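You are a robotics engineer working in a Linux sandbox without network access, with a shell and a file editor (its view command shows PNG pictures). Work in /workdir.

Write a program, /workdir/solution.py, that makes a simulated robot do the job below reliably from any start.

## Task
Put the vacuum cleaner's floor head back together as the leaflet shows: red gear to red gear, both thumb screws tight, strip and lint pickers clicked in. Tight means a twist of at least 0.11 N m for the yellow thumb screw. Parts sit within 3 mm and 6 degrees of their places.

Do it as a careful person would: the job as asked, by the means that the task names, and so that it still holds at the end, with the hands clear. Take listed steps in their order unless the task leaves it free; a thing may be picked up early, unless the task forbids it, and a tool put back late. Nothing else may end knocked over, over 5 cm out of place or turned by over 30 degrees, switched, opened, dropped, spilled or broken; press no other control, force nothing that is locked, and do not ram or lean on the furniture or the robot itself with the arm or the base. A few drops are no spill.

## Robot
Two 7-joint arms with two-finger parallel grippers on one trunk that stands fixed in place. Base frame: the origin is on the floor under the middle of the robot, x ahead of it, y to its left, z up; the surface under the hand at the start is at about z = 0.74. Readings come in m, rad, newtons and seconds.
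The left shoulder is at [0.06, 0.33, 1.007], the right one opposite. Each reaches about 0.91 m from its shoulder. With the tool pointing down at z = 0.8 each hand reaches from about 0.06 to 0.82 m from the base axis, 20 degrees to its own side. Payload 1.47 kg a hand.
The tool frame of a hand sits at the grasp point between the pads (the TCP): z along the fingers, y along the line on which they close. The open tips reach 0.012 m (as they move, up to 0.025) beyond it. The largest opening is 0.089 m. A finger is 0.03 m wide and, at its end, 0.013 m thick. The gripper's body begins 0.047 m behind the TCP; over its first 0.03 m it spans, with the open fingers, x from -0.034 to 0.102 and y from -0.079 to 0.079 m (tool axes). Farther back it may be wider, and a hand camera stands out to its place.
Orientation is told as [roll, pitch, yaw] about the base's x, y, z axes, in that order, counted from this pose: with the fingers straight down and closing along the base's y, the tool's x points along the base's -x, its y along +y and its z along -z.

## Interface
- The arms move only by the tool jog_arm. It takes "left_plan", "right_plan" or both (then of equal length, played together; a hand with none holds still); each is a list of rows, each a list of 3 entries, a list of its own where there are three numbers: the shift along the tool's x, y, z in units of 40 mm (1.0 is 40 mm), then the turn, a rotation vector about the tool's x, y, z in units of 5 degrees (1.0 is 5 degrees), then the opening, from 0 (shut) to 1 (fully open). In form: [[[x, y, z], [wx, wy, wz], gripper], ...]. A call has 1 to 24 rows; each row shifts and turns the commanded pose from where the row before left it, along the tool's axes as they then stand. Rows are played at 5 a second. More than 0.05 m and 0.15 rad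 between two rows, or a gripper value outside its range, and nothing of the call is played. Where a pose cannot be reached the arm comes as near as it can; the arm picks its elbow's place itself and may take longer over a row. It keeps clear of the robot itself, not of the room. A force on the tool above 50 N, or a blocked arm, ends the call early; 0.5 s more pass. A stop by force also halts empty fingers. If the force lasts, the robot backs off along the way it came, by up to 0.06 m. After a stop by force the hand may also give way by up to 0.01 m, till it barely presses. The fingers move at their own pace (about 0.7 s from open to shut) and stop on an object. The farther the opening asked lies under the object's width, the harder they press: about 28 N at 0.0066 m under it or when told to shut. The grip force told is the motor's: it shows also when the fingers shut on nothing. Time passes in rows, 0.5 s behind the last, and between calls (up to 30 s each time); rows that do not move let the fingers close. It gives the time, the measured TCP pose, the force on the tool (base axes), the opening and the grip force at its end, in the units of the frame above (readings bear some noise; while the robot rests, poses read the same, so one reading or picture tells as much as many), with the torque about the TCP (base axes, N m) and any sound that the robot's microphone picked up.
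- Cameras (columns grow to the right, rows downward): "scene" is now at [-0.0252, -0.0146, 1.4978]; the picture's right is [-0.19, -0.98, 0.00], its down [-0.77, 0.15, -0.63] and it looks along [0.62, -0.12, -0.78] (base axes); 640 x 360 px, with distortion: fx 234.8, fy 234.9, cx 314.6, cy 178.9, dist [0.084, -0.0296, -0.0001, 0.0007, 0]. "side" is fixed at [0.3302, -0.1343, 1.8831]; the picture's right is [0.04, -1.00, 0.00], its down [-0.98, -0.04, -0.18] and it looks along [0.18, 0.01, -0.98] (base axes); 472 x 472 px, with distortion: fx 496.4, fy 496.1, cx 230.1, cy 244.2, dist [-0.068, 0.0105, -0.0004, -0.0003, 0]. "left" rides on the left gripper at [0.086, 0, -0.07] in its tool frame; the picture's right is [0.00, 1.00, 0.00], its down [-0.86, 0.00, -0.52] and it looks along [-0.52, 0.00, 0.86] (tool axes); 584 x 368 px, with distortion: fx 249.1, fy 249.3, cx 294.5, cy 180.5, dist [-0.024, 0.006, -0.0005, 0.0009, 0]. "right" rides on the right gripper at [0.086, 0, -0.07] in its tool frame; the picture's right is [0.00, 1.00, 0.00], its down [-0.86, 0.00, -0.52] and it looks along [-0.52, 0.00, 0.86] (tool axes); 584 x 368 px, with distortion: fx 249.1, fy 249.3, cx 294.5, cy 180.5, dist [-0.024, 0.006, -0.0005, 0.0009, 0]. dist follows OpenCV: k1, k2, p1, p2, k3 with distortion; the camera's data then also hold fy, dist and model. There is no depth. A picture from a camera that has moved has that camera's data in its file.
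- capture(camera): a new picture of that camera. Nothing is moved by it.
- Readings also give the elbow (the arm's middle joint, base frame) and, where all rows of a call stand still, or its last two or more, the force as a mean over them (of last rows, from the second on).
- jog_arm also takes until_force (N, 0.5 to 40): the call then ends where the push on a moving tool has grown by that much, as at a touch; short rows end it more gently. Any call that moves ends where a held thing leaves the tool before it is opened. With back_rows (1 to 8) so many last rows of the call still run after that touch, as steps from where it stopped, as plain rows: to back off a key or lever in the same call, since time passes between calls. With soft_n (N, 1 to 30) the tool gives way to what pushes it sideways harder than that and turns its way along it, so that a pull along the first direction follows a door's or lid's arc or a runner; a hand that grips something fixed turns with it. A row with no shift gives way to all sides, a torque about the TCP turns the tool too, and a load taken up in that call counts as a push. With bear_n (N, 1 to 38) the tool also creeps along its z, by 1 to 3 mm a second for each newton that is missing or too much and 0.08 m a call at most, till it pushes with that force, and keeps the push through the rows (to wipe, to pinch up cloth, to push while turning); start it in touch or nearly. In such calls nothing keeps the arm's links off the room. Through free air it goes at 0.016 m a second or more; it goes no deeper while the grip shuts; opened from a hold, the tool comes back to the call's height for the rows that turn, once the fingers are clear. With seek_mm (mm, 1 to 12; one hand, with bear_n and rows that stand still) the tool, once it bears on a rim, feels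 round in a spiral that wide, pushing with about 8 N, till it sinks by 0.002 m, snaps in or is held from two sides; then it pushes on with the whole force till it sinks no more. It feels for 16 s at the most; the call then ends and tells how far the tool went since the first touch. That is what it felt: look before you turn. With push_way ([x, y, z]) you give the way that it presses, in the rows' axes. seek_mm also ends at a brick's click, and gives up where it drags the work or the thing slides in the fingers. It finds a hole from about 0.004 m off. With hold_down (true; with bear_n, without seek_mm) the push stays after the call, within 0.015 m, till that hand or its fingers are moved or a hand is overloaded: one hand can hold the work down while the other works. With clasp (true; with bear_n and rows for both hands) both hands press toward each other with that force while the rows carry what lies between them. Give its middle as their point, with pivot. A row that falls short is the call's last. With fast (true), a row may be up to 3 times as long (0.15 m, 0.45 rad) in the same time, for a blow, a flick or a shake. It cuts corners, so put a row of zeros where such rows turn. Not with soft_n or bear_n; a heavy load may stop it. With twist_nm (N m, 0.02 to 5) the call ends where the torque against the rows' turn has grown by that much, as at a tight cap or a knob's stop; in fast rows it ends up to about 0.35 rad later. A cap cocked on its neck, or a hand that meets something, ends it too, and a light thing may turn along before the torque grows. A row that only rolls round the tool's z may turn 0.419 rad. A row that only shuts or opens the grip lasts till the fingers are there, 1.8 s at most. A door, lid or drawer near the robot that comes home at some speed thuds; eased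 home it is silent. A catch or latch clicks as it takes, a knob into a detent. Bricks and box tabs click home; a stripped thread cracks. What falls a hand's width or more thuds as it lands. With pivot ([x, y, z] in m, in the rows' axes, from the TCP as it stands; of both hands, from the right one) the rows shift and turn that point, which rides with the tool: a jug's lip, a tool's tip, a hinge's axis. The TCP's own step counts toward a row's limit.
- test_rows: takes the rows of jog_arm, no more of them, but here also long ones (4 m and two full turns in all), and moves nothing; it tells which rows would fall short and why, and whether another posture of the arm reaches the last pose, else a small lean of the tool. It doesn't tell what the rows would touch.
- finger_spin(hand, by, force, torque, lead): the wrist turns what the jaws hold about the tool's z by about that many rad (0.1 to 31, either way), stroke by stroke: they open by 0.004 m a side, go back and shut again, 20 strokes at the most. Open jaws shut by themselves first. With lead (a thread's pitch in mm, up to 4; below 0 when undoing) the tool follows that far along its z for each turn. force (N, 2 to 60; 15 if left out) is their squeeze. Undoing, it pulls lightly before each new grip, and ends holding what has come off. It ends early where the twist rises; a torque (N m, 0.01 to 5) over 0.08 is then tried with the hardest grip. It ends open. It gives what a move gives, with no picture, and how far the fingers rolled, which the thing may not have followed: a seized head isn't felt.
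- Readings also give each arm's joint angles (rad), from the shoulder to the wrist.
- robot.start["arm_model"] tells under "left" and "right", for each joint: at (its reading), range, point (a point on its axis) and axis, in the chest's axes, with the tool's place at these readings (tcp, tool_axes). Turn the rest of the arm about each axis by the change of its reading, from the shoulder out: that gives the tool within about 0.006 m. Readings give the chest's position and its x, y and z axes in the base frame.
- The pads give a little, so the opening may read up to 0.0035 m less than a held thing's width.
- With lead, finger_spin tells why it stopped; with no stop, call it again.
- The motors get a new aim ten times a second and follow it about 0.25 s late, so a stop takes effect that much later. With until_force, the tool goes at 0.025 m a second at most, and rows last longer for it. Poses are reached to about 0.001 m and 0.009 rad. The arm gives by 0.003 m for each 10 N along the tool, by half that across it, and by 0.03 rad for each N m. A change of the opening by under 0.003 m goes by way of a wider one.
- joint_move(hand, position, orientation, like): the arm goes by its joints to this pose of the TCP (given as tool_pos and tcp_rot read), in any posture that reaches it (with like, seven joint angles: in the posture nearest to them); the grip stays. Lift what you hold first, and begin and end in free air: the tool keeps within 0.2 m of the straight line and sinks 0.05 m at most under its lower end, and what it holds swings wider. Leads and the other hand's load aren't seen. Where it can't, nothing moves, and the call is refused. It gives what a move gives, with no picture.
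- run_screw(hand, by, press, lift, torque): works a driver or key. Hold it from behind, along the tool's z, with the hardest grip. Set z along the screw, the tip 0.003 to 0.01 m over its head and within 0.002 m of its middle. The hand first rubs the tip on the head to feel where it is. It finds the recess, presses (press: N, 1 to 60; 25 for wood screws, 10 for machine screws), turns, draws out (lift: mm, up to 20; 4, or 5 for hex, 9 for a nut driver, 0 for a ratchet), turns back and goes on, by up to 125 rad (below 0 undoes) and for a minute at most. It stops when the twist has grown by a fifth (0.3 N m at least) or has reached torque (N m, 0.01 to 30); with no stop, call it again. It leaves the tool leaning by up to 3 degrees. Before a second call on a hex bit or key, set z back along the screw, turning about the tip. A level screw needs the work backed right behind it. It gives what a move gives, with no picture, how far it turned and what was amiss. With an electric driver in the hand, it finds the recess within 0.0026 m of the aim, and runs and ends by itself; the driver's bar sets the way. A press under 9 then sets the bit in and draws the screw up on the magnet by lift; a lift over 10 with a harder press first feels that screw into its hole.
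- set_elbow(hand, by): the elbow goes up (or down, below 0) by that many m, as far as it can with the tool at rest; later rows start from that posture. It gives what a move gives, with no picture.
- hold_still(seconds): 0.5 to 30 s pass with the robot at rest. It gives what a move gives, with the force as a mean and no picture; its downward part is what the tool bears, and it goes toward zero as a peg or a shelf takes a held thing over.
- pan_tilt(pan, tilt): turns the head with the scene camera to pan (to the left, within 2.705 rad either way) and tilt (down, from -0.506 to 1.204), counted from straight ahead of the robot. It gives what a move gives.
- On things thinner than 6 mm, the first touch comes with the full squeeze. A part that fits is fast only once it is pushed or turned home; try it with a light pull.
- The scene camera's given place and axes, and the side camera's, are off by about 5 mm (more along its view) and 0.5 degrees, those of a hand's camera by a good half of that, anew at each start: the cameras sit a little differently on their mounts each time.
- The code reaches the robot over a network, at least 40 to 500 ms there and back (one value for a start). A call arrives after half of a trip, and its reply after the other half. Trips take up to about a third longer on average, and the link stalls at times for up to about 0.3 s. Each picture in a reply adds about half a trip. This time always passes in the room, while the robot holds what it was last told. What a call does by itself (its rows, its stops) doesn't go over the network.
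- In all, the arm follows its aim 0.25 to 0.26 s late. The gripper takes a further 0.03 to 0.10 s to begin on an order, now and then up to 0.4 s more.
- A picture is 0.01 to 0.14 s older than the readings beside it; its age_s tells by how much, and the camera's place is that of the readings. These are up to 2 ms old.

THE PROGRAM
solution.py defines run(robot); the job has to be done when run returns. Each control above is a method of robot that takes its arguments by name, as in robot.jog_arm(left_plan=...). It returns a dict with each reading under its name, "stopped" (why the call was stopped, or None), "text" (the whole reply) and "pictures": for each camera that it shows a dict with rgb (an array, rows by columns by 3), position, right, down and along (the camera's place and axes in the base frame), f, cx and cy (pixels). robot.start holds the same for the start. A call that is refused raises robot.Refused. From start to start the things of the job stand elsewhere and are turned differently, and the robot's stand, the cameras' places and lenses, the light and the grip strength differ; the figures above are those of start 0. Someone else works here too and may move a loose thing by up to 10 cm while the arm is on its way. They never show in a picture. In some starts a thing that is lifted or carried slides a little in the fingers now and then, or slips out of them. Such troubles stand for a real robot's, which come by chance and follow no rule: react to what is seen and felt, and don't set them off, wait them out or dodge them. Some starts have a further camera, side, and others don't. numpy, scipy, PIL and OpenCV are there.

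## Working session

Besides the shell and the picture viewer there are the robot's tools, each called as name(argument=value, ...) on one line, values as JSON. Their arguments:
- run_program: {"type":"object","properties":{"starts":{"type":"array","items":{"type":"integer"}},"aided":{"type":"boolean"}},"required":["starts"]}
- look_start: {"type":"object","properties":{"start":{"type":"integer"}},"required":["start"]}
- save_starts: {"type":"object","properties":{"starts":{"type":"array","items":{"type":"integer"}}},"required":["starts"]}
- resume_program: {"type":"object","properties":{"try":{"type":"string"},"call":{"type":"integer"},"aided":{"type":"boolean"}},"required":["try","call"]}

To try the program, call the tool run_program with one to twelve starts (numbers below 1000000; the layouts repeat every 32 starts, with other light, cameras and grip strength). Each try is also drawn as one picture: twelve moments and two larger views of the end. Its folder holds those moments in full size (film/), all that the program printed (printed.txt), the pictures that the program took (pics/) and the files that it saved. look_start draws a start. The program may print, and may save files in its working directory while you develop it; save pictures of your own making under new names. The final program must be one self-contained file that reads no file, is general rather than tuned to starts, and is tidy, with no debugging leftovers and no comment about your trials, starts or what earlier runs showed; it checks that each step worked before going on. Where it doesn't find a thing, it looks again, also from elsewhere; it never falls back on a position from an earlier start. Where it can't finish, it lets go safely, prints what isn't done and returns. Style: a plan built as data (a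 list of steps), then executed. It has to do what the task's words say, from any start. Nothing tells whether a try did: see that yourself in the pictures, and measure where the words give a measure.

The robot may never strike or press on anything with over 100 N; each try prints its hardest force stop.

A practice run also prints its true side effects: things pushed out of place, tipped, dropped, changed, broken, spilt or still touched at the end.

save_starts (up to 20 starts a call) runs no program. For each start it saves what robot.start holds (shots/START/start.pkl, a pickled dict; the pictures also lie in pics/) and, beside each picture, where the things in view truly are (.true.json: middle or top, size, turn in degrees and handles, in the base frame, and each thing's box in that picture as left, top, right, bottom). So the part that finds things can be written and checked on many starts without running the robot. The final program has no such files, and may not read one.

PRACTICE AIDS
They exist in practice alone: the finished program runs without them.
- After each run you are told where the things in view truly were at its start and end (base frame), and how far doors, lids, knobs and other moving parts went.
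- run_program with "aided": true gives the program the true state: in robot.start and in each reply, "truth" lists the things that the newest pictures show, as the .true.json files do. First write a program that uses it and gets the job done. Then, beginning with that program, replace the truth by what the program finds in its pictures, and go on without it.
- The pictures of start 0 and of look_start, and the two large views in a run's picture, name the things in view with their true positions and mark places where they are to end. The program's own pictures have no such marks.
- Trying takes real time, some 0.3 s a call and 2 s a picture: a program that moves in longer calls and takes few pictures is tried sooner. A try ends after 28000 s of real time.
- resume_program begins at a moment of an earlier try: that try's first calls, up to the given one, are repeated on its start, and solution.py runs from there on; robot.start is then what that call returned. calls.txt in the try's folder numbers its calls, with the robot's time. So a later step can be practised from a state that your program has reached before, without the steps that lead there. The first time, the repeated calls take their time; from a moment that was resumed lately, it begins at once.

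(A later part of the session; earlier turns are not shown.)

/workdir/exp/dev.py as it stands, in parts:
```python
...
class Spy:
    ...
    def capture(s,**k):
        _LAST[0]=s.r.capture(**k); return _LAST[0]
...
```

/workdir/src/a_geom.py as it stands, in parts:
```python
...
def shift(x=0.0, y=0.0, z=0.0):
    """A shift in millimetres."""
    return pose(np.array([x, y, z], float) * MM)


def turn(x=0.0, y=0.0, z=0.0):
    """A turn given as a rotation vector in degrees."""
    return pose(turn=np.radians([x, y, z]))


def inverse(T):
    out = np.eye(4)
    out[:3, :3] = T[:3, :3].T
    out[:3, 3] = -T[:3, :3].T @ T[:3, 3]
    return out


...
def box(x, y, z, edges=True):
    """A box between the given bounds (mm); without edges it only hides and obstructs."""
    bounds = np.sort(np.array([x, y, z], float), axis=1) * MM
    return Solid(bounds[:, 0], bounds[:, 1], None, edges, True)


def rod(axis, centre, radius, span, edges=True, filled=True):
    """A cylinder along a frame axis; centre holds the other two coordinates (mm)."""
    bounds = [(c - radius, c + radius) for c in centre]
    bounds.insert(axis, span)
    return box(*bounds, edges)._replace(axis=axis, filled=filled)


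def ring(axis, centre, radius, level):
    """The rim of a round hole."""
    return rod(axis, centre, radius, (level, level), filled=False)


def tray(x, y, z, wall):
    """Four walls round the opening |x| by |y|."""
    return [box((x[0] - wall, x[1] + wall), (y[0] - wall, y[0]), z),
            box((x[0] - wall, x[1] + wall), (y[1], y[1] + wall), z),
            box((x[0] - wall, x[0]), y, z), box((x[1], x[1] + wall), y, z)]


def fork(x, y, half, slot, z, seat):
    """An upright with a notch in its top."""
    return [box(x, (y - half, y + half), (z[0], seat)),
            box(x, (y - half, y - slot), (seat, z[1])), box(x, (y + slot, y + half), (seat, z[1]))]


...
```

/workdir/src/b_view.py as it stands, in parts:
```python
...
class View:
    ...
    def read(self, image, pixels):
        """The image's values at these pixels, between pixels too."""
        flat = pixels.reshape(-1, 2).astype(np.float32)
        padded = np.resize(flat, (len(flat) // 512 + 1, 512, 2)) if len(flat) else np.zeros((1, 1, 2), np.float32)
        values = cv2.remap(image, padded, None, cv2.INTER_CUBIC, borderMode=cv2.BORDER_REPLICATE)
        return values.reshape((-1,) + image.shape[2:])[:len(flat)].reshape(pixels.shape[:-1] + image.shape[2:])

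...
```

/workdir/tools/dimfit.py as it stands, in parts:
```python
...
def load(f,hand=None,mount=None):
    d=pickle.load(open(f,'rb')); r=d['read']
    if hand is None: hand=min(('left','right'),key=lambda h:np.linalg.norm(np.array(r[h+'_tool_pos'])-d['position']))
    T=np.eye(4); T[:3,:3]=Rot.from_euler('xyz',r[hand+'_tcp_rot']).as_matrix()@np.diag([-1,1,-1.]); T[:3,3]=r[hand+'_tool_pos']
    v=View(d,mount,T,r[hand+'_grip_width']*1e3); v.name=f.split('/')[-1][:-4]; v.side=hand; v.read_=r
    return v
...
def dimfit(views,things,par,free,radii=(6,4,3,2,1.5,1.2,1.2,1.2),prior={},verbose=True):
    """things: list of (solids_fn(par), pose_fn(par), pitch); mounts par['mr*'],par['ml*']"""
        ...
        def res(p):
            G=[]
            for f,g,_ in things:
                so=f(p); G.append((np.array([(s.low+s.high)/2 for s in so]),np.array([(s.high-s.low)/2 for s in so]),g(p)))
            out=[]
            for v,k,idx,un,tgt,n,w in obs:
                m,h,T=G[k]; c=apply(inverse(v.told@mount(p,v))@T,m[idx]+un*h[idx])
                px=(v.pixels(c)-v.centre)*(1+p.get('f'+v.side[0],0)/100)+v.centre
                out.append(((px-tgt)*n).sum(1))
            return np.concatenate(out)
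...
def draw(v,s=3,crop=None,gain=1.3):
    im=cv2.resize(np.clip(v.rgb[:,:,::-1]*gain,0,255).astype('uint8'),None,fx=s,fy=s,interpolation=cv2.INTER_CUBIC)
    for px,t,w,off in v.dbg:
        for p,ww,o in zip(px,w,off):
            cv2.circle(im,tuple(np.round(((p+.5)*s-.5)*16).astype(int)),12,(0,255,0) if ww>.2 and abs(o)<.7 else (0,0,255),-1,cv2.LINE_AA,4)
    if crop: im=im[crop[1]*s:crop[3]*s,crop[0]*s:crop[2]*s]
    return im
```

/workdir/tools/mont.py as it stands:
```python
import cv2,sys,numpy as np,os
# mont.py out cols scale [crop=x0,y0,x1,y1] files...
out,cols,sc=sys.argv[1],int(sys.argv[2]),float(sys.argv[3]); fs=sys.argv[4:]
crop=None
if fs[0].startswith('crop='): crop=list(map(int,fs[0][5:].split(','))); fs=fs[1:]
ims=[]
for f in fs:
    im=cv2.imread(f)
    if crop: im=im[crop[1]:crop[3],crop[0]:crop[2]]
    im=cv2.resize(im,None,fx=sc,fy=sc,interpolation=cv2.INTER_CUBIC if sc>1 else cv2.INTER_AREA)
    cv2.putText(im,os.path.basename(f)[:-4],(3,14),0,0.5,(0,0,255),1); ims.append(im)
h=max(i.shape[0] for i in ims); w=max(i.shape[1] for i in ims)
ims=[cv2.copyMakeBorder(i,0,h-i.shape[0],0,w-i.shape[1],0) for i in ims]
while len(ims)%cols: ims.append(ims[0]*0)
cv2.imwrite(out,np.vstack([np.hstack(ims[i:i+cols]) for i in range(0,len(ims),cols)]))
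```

```bash
cd /workdir
cat > tools/fit7.py <<'E'
__name__='x'
exec(open('/workdir/tools/fit_h.py').read())
par=pickle.load(open('view/h2.pkl','rb')); par['fr']=0
for k in ('fl','H','dz','sz','bz','fz','fb','gz','nz'): par[k]-=1.2
par.update(X=430,Y=-115.5,Z=741,A=-91,**{f'm{s}{i}':0 for s in 'rl' for i in range(6)})
th=[(housing,lambda p:shift(p['X'],p['Y'],p['Z'])@turn(z=p['A']),3)]
out={}
for s in 'RL':
    V=[load(f) for f in sorted(glob.glob(f'/workdir/runs/008_start7/{s}H*.pkl'))]
    p=dimfit(V,th,par,['X','Y','Z','A']+[f'm{s.lower()}{i}' for i in range(6)],radii=(8,6,4,3,2,1.5,1.2))
    out.update({k:p[k] for k in p if k[:2]=='m'+s.lower()}); out['Z'+s]=p['Z']
    print(' cam-tool',np.mean([(v.told@inverse(shift(86.35,0,-70.05)@turn(y=-31.22)@turn(z=90)))[:3,3]-v.tool[:3,3] for v in V],0)*1e3)
pickle.dump(out,open('view/m7.pkl','wb'))
E
python3 tools/fit7.py
python3 - <<'E'
import pickle,cv2,numpy as np
def im(n,c,s=2.4):
    a=pickle.load(open(f'/workdir/runs/008_start7/{n}.pkl','rb'))['rgb'][c[1]:c[3],c[0]:c[2],::-1]
    a=cv2.resize(a,None,fx=s,fy=s,interpolation=cv2.INTER_CUBIC); cv2.putText(a,n,(3,14),0,.5,(0,0,255),1); return a
c=(170,70,420,270)
cv2.imwrite('/workdir/view/a.png',np.vstack([np.hstack([im(n,c) for n in r]) for r in (('RT1','RT3','RT5'),('RR0','RR2','RSc0'),('RSc1','RSc2','RSc4'))]))
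E
```

```text
n 8759 med|r| 0.226 in 0.88
X=429.98, Y=-116.15, Z=741.34, A=-91.28, mr0=-2.35, mr1=-0.64, mr2=-1.43, mr3=0.08, mr4=-0.19, mr5=-0.09
 cam-tool [-0.34057423 -0.39870166  1.3959983 ]
n 9193 med|r| 0.835 in 0.44
X=430.28, Y=-115.86, Z=740.65, A=-89.62, ml0=-4.69(±0.3), ml1=-3.89, ml2=-50.82, ml3=-1.37, ml4=1.26, ml5=-1.57
 cam-tool [-0.06642568 -0.93695607  0.460803  ]
```

View /workdir/view/a.png

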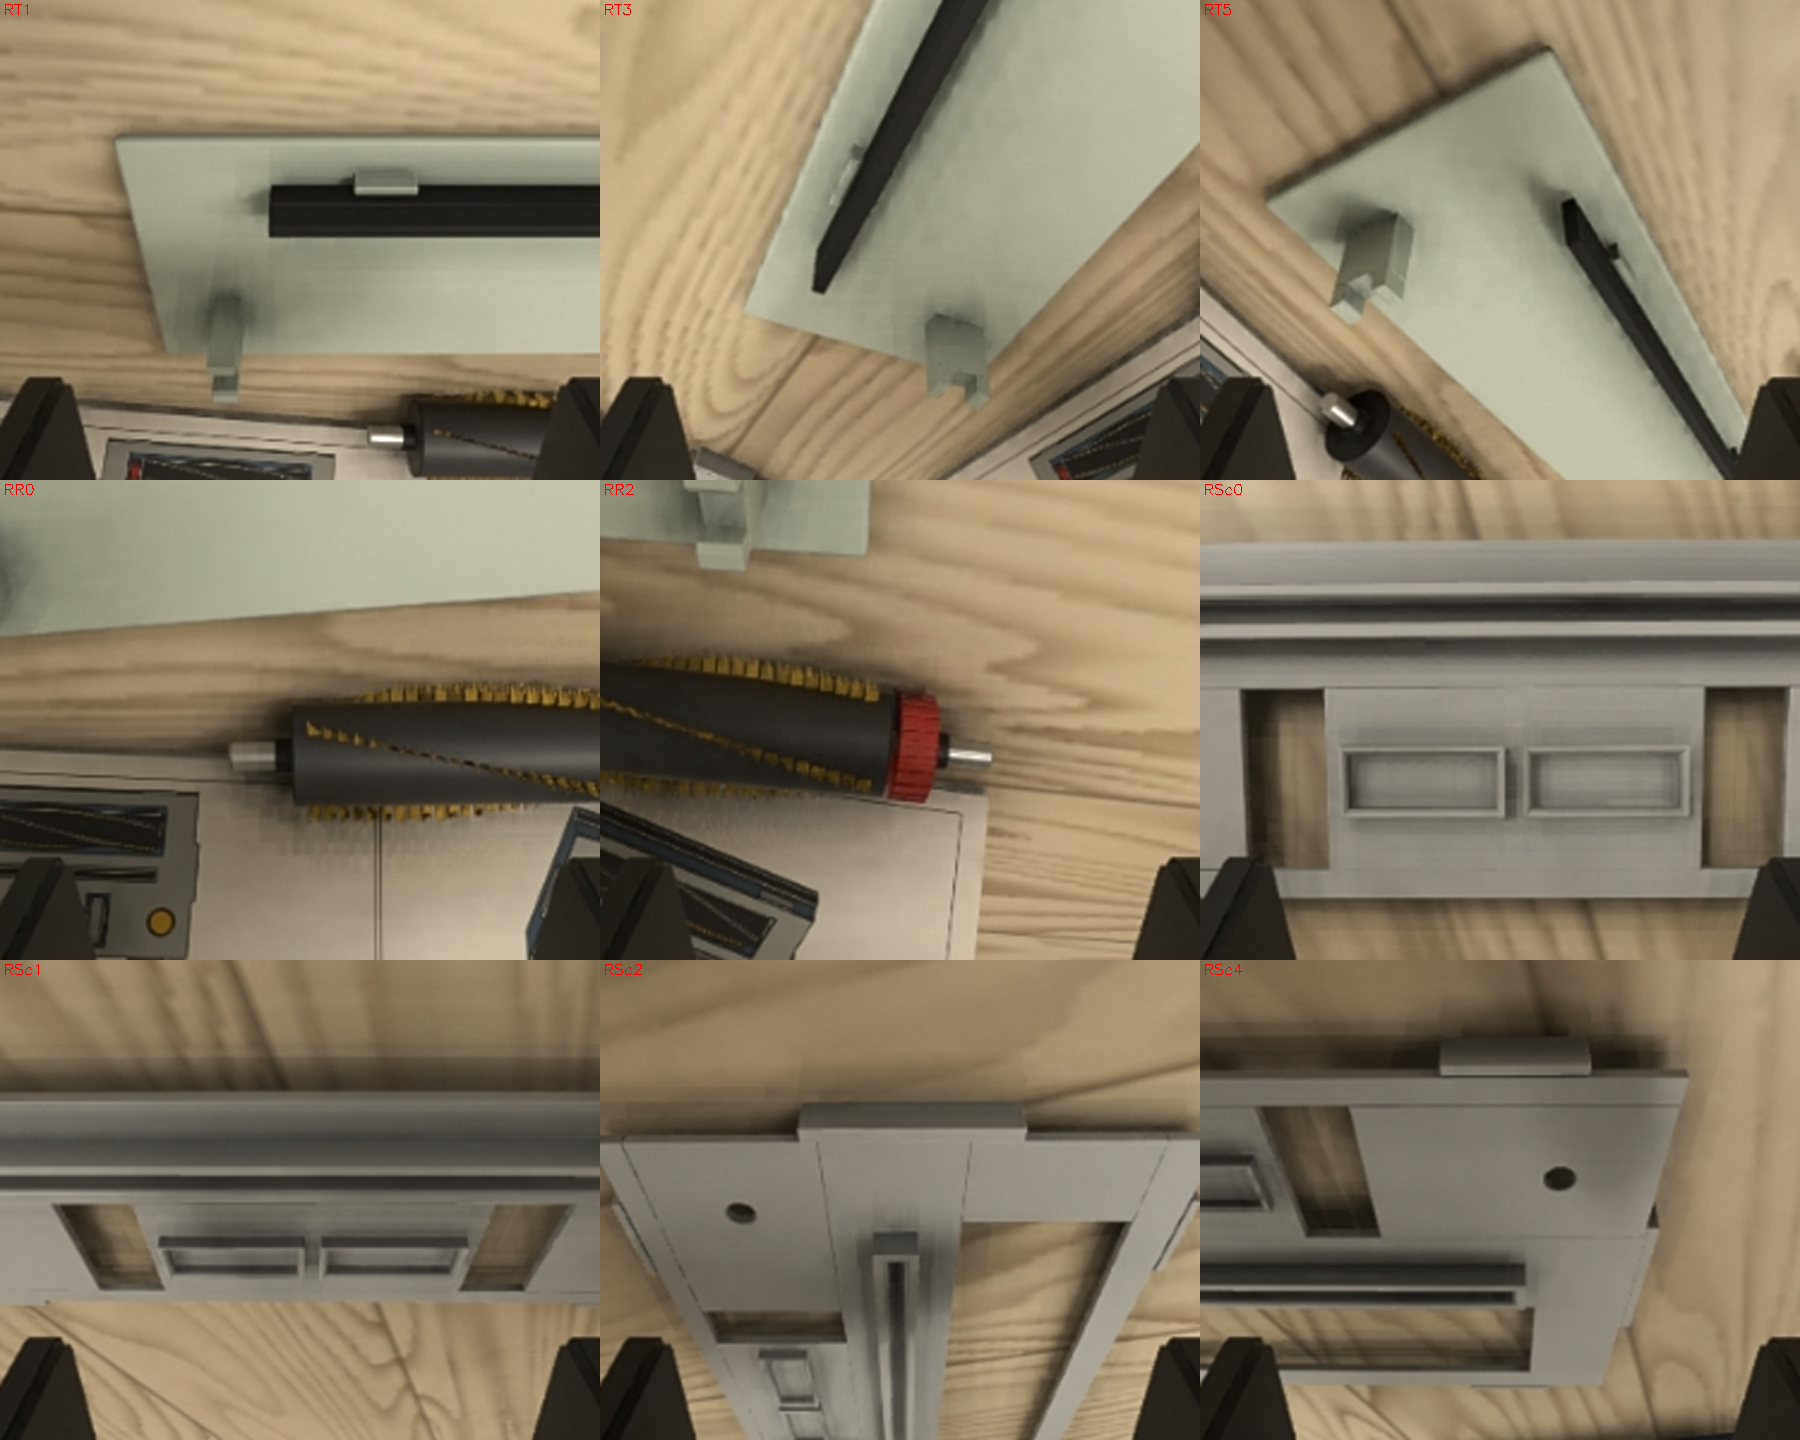

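```bash
cd /workdir; cat > tools/t.py <<'E'
exec(open('/workdir/tools/fit7.py').read().split('out={}')[0])
V=[load(f) for f in sorted(glob.glob(f'/workdir/runs/008_start7/LH*.pkl'))]
p=dimfit(V,th,par,['X'],radii=(1,),prior={'X':0.001})
print([(v.side,v.focal,v.centre) for v in V][:2])
cv2.imwrite('view/a.png',np.vstack([np.hstack([draw(v,1,gain=1) for v in V[i:i+2]]) for i in (0,2,4)]))
E
python3 tools/t.py
```

```text
n 8554 med|r| 3.448 in 0.1
X=430.00
[('left', array([249.1, 249.3]), array([294.5, 180.5])), ('left', array([249.1, 249.3]), array([294.5, 180.5]))]
```

View /workdir/view/a.png

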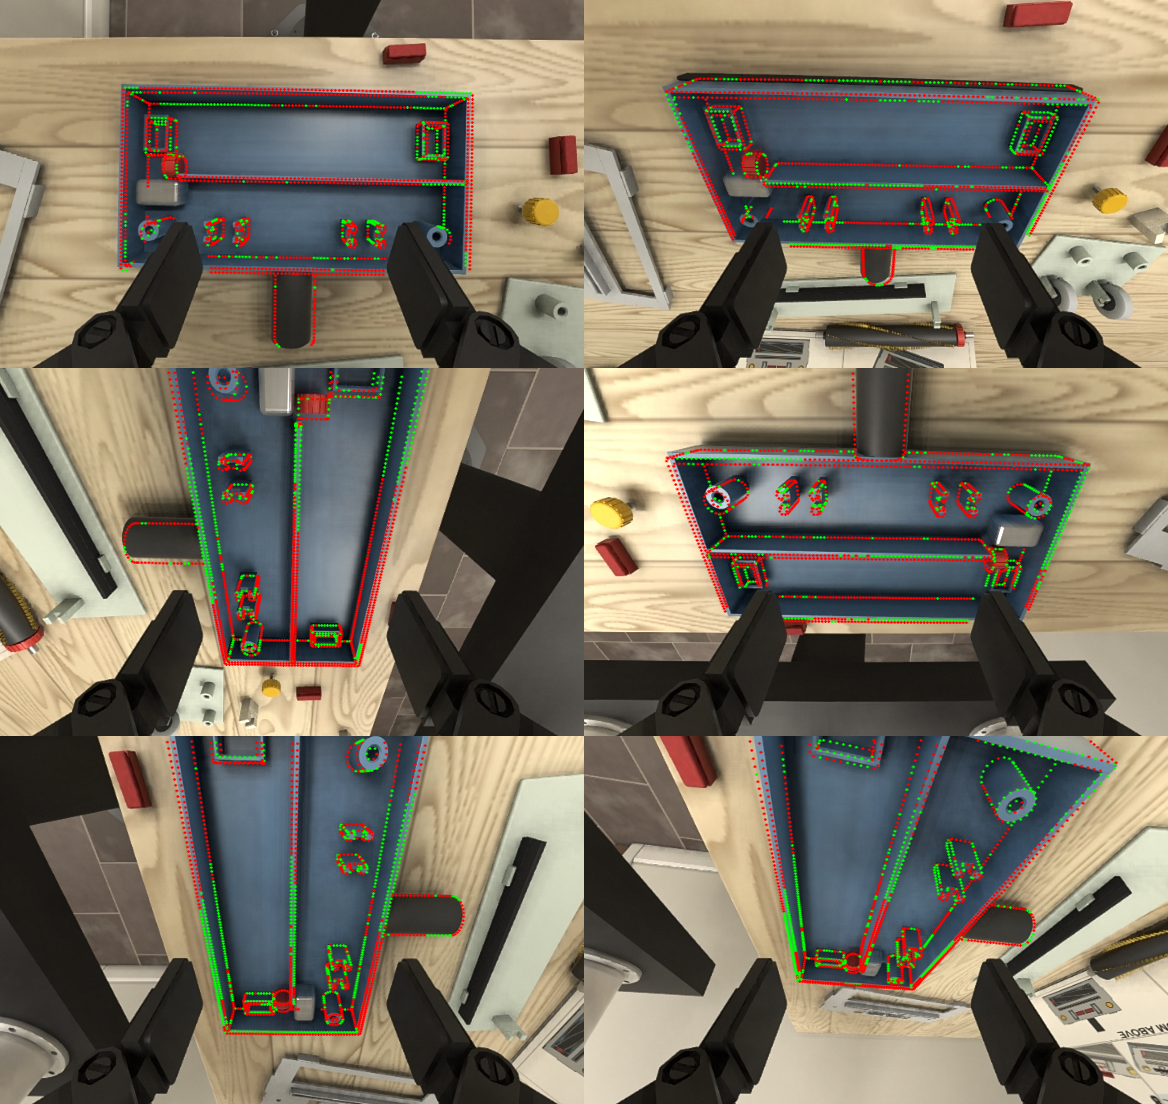

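```bash
cd /workdir; sed -i "s/p.get('f'+v.side\[0\],0)/p.get('foc'+v.side[0],0)/" tools/dimfit.py; python3 tools/fit7.py
cat > tools/fit_p.py <<'E'
exec(open('/workdir/tools/dimfit.py').read())
import glob
M=pickle.load(open('view/m7.pkl','rb'))
def views(*pats): return [load(f) for p in pats for f in sorted(glob.glob(f'/workdir/runs/008_start7/{p}.pkl'))]
def P(s=''): return lambda p:shift(p['X'+s],p['Y'+s],p['Z'+s])@turn(z=p['A'+s])
def go(V,th,par,free0,fixed=('Z',),r0=(6,4,3,2)):
    par=dimfit(V,th,par,free0,radii=r0,verbose=False)
    return dimfit(V,th,par,[k for k in par if k not in M and k not in fixed],radii=(4,3,3,2,2,1.5,1.5,1.2,1.2))
def plate(p):
    globals().update({'_'+k:v for k,v in p.items()}); z=(_z0,_z1)
    so=[box((-_L,_L),(-_W,_wy0),z),box((-_L,_L),(_wy1,_vy0),z),box((-_L,_L),(_vy1,_W),z),box((-_v0,_v0),(_vy0,_vy1),z),box((-_L,_wx0),(_wy0,_wy1),z),box((_wx1,_L),(_wy0,_wy1),z)]
    so+=tray((-_ca,_ca),(_cy-_cb,_cy+_cb),(_z1,_cz),_cw)
    for s in(-1,1):
        so+=[box((s*_v1,s*_L),(_vy0,_vy1),z),ring(2,(s*_hx,_hy),_hr,_z1),box((s*_L,s*_tx),(-_ty,_ty),(0,_z1))]
        so+=tray((s*_px-_pa,s*_px+_pa),(_py-_pb,_py+_pb),(_z1,_pz),_pw)
        for t in(-1,1): so+=[box((s*_u0,s*_u1),(t*_W,t*_uy),(0,_uz))]
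    return so
def stand(p):
    globals().update({'_'+k:v for k,v in p.items()})
    so=[box((-_L,_L),(-_W,_W),(0,_h)),box((_s0,_s1),(_sy-_st,_sy+_st),(_h,_sz))]
    for s in(-1,1):
        so+=fork((s*_f0,s*_f1),_fy,_fh,_fs,(_h,_fz),_fb)
        so+=[box((s*_c0,s*_c1),(_cy0,_cy1),(_h,_cz))]
    return so
def roller(p):
    globals().update({'_'+k:v for k,v in p.items()})
    return [rod(0,(0,0),_r,(_b0,_b1)),rod(0,(0,0),_gr,(_g0,_g1)),rod(0,(0,0),_cr,(_c0,_b0)),rod(0,(0,0),_cr,(_g1,_c1)),rod(0,(0,0),_r0,(_a0,_c0)),rod(0,(0,0),_r1,(_c1,_a1))]
def holder(p):
    globals().update({'_'+k:v for k,v in p.items()})
    so=[box((-_L,_L),(_y0,_y1),(0,_h))]
    for s in(-1,1):
        so+=[rod(2,(s*_tx,_ty),_tr,(_h,_tz)),ring(2,(s*_tx,_ty),_th,_tz),rod(0,(_wy,_wz),_wr,(s*_wx-_wt,s*_wx+_wt)),rod(0,(_wy,_wz),_ar,(s*_wx-_al,s*_wx+_al)),rod(0,(_wy,_wz),_hr,(s*_wx-_ht,s*_wx+_ht))]
        for t in(-1,1): so+=fork((s*_wx+t*_fi,s*_wx+t*_fo),_wy,_fh,_fs,(_h,_fz),_fb)
    return so
def block(p):
    globals().update({'_'+k:v for k,v in p.items()}); return fork((-_a,_a),0,_b,_s,(0,_h),_u)
def screw(p):
    globals().update({'_'+k:v for k,v in p.items()}); return [rod(2,(0,0),_r,(_u,_h)),rod(2,(0,0),_s,(0,_u))]
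def picker(p):
    globals().update({'_'+k:v for k,v in p.items()}); return [box((-_a,_a),(-_b,_b),(0,_u)),box((-_c,_c),(-_d,_d),(_u,_h))]
w=sys.argv[1]; ims=[]
if 'p' in w:
    V=views('RS*'); par=dict(M,X=524,Y=-445,Z=M['ZR'],A=163,z0=5,z1=8,L=135,W=70,wy0=-60,wy1=-16,wx0=-107,wx1=108,vy0=19,vy1=62.5,v0=45,v1=65,ca=101,cb=2.6,cy=1,cz=18,cw=3,hx=111,hy=41,hr=3.5,tx=138.5,ty=25,px=21,pa=17.5,pb=6.5,py=41,pz=13,pw=2,u0=85,u1=115,uy=73.5,uz=7)
    go(V,[(plate,P(),3)],par,['X','Y','A'])
    ims+=[draw(V[i],3,(170,70,420,250)) for i in (5,7)]
if 's' in w:
    V=views('RT*'); par=dict(M,X=645,Y=-154,Z=M['ZR'],A=-85,L=140,W=45,h=5,s0=-100,s1=100,sy=-30,st=2,sz=23,f0=112,f1=120,fy=22,fh=10,fs=4,fz=33,fb=26,c0=62,c1=78,cy0=-36,cy1=-33,cz=13)
    go(V,[(stand,P(),3)],par,['X','Y','A'])
    V2=views('RR*','RT0','RT2','RT5'); par=dict(M,X=731,Y=-90,Z=M['ZR']+15,A=91,r=15,b0=-104,b1=92,gr=15,g0=94,g1=104,cr=5.5,c0=-109,c1=109,r0=4,r1=2.5,a0=-122,a1=122)
    go(V2,[(roller,P(),2)],par,['X','Y','A'],('Y',))
    ims+=[draw(V[5],3,(170,70,420,250)),draw(V2[2],3,(170,70,420,250))]
if 'w' in w:
    V=views('LW*'); par=dict(M,X=580,Y=139,Z=M['ZL'],A=-98,L=70,y0=-52,y1=52,h=5,tx=35,ty=-28,tr=8,th=3.3,tz=17,wx=35,wy=24,wz=28,wr=20,wt=6,ar=3,al=13.5,hr=11,ht=7.5,fi=8.7,fo=13.6,fh=8,fs=3.6,fz=31,fb=25)
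    go(V,[(holder,P(),2)],par,['X','Y','A'],('Z','Y'),(8,6,4,3))
    ims+=[draw(V[i],3,(170,70,420,250)) for i in (1,2)]
if 'b' in w:
    for n,f,par in (('B',block,dict(X=344,Y=252,A=27,a=7,b=12,s=4.2,h=29.5,u=19)),('Y',screw,dict(X=426,Y=317,A=0,r=11,u=14,h=25,s=2.5)),('P',picker,dict(X=409,Y=124,A=3,a=17,b=6,u=10,c=16,d=5,h=14))):
        V=views(f'L{n}*'); go(V,[(f,P(),1)],dict(M,Z=M['ZL'],**par),['X','Y'],('Z','A') if n=='Y' else ('Z',),(4,3,2))
        ims+=[np.hstack([draw(v,5,(257,126,332,234)) for v in V[j:j+2]]) for j in (0,2)]
cv2.imwrite('view/a.png',np.vstack([np.hstack(ims[i:i+2]) for i in range(0,len(ims),2)]))
E
time python3 tools/fit_p.py psw
```

```text
n 8759 med|r| 0.226 in 0.88
X=429.98, Y=-116.15, Z=741.34, A=-91.28, mr0=-2.35, mr1=-0.64, mr2=-1.43, mr3=0.08, mr4=-0.19, mr5=-0.09
 cam-tool [-0.34057423 -0.39870166  1.3959983 ]
n 8693 med|r| 0.214 in 0.89
X=430.31, Y=-116.77, Z=740.40, A=-91.28, ml0=-0.76, ml1=1.21, ml2=0.44, ml3=-0.20, ml4=0.32, ml5=-0.22
 cam-tool [-0.06642568 -0.93695607  0.460803  ]
n 13122 med|r| 0.277 in 0.83
X=523.78, Y=-445.25, A=163.33, z0=7.45, z1=10.09, L=134.88, W=70.45, wy0=-58.39, wy1=-14.63, wx0=-105.27, wx1=107.31, vy0=19.64, vy1=63.35, v0=45.13, v1=65.01, ca=100.39, cb=2.45, cy=2.38, cz=17.63, cw=3.36, hx=110.92, hy=41.44, hr=3.51, tx=138.37, ty=23.36, px=21.35, pa=17.88, pb=6.86, py=41.40, pz=12.91, pw=1.13, u0=85.86, u1=116.26, uy=72.67, uz=8.52
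n 3496 med|r| 0.265 in 0.79
X=643.90, Y=-154.25, A=-85.26, L=139.34, W=44.38, h=4.81, s0=-99.56, s1=99.64, sy=-29.32, st=1.82, sz=21.98, f0=111.14, f1=118.79, fy=22.23, fh=8.85, fs=4.60, fz=32.73, fb=25.98, c0=62.06, c1=78.13, cy0=-35.16, cy1=-32.35, cz=11.45
n 1729 med|r| 0.308 in 0.72
X=730.35, Z=756.29, A=91.16, r=14.39, b0=-103.87, b1=92.44, gr=14.46, g0=94.08, g1=103.84, cr=4.75, c0=-108.81, c1=108.98, r0=4.05, r1=1.51, a0=-121.45, a1=122.13(±0.3)
n 4140 med|r| 0.386 in 0.77
X=579.55, A=-98.37, L=69.33, y0=-50.95, y1=52.15, h=4.34, tx=33.71, ty=-28.01, tr=7.39, th=2.81, tz=16.65, wx=34.92, wy=24.31, wz=28.09, wr=19.88, wt=5.07, ar=2.81, al=12.87, hr=10.86, ht=7.06, fi=8.68, fo=13.48, fh=8.08, fs=3.78, fz=31.00, fb=25.04
real	0m27.997s
user	0m30.982s
sys	0m0.255s
```

View /workdir/view/a.png

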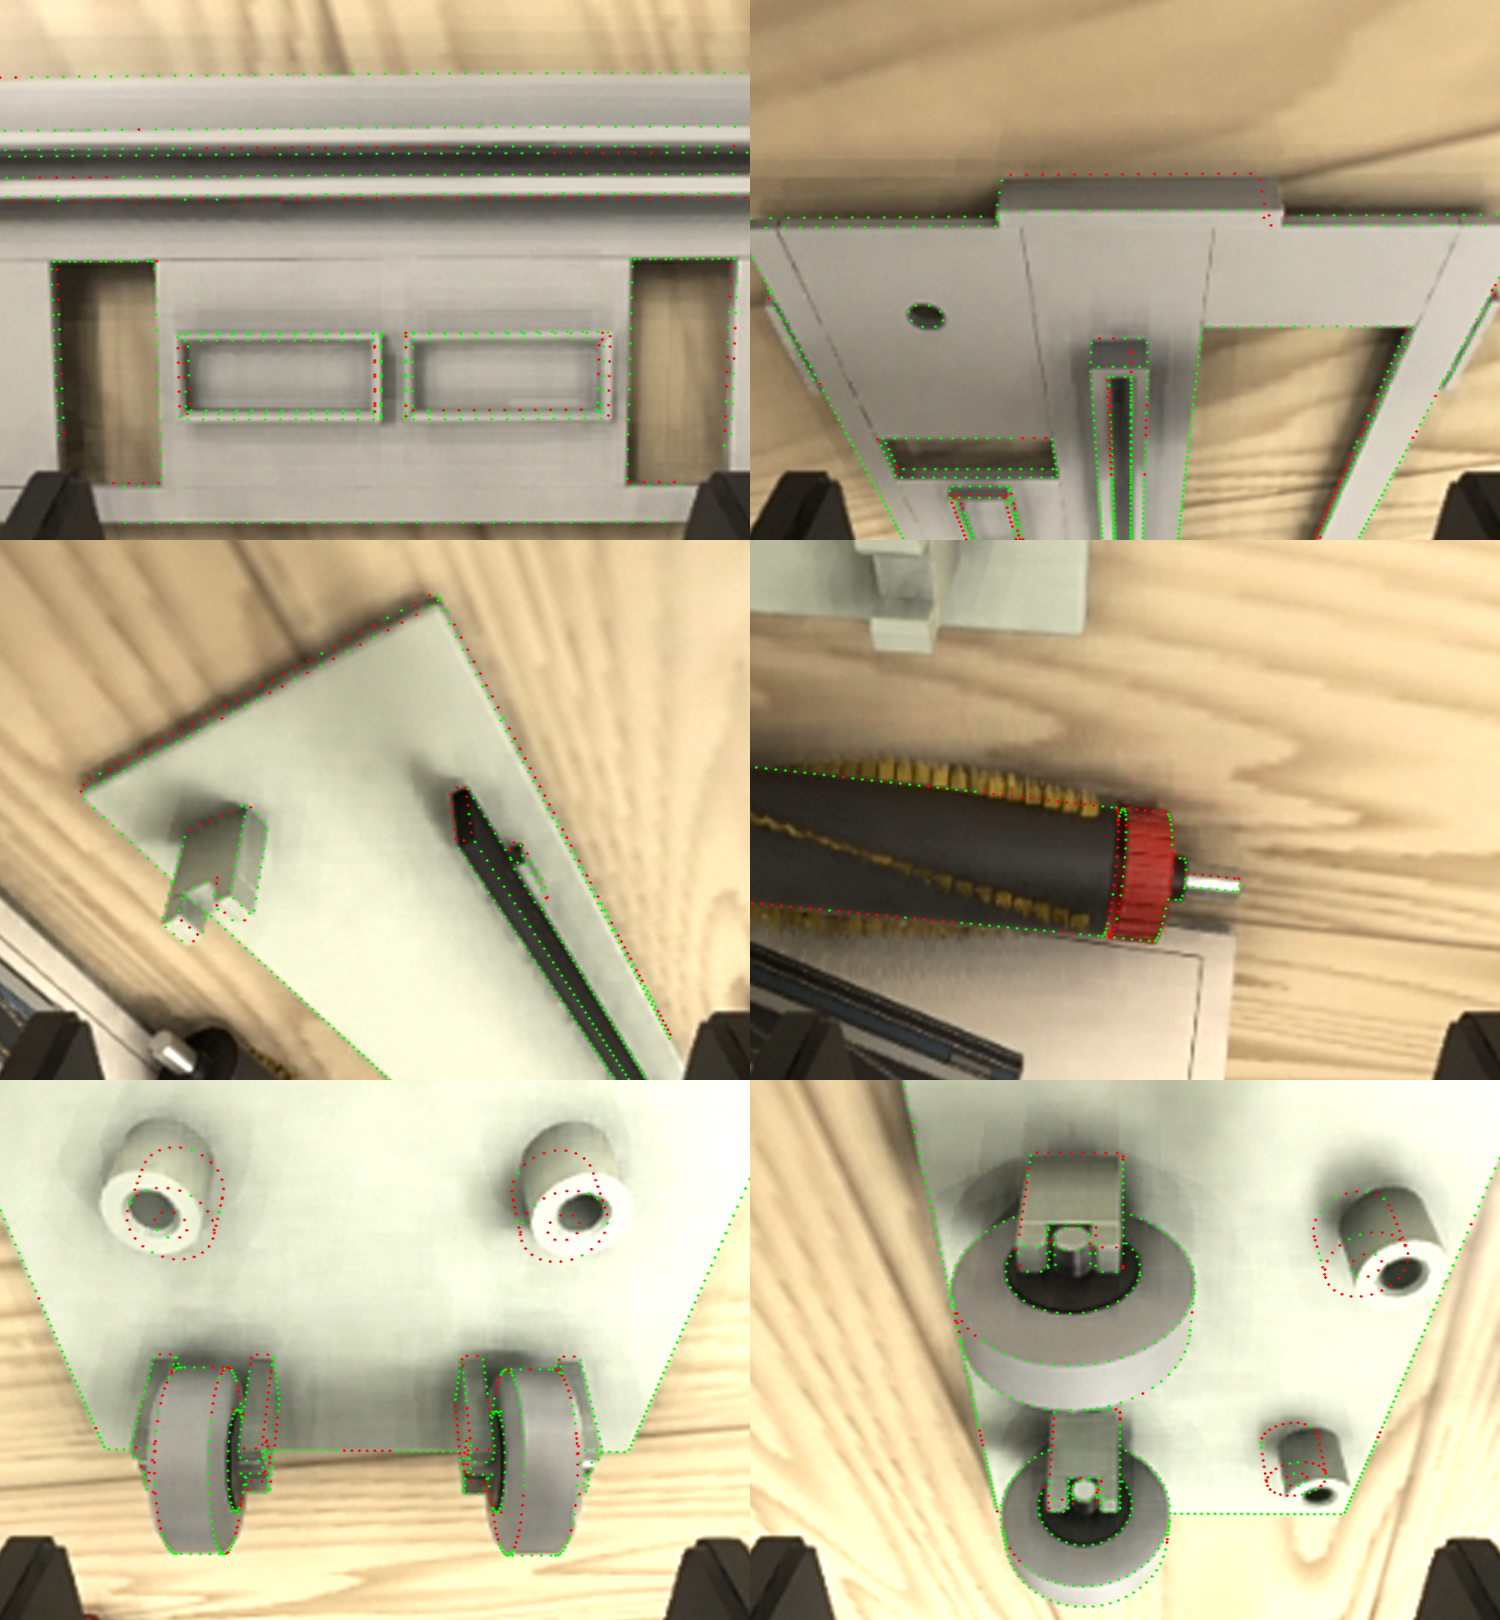

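```bash
cd /workdir; sed -i 's/tx=35,ty=-28,tr=8,th=3.3,tz=17/tx=35,ty=-33,tr=8,th=3.3,tz=19/' tools/fit_p.py; python3 tools/fit_p.py w; python3 tools/fit_p.py b; python3 tools/mont.py view/a.png 1 0.8 view/a.png
```

```text
n 4184 med|r| 0.367 in 0.81
X=579.92, A=-98.36, L=69.30, y0=-51.26, y1=51.77, h=4.46, tx=35.02, ty=-33.62, tr=7.89, th=3.35, tz=20.92, wx=34.91, wy=23.94, wz=28.09, wr=19.88, wt=5.08, ar=2.81, al=12.87, hr=10.86, ht=7.05, fi=8.68, fo=13.49, fh=8.08, fs=3.78, fz=30.99, fb=25.05
n 954 med|r| 0.346 in 0.77
X=343.96, Y=251.25, A=26.63, a=6.90, b=11.79, s=4.66, h=29.64, u=19.89
n 540 med|r| 0.295 in 0.88
X=425.50, Y=315.86, r=11.11, u=15.06, h=24.03, s=2.79
n 875 med|r| 0.291 in 0.73
X=408.60, Y=123.37, A=3.40, a=16.61, b=5.68, u=10.35, c=16.13, d=5.53, h=13.34
```

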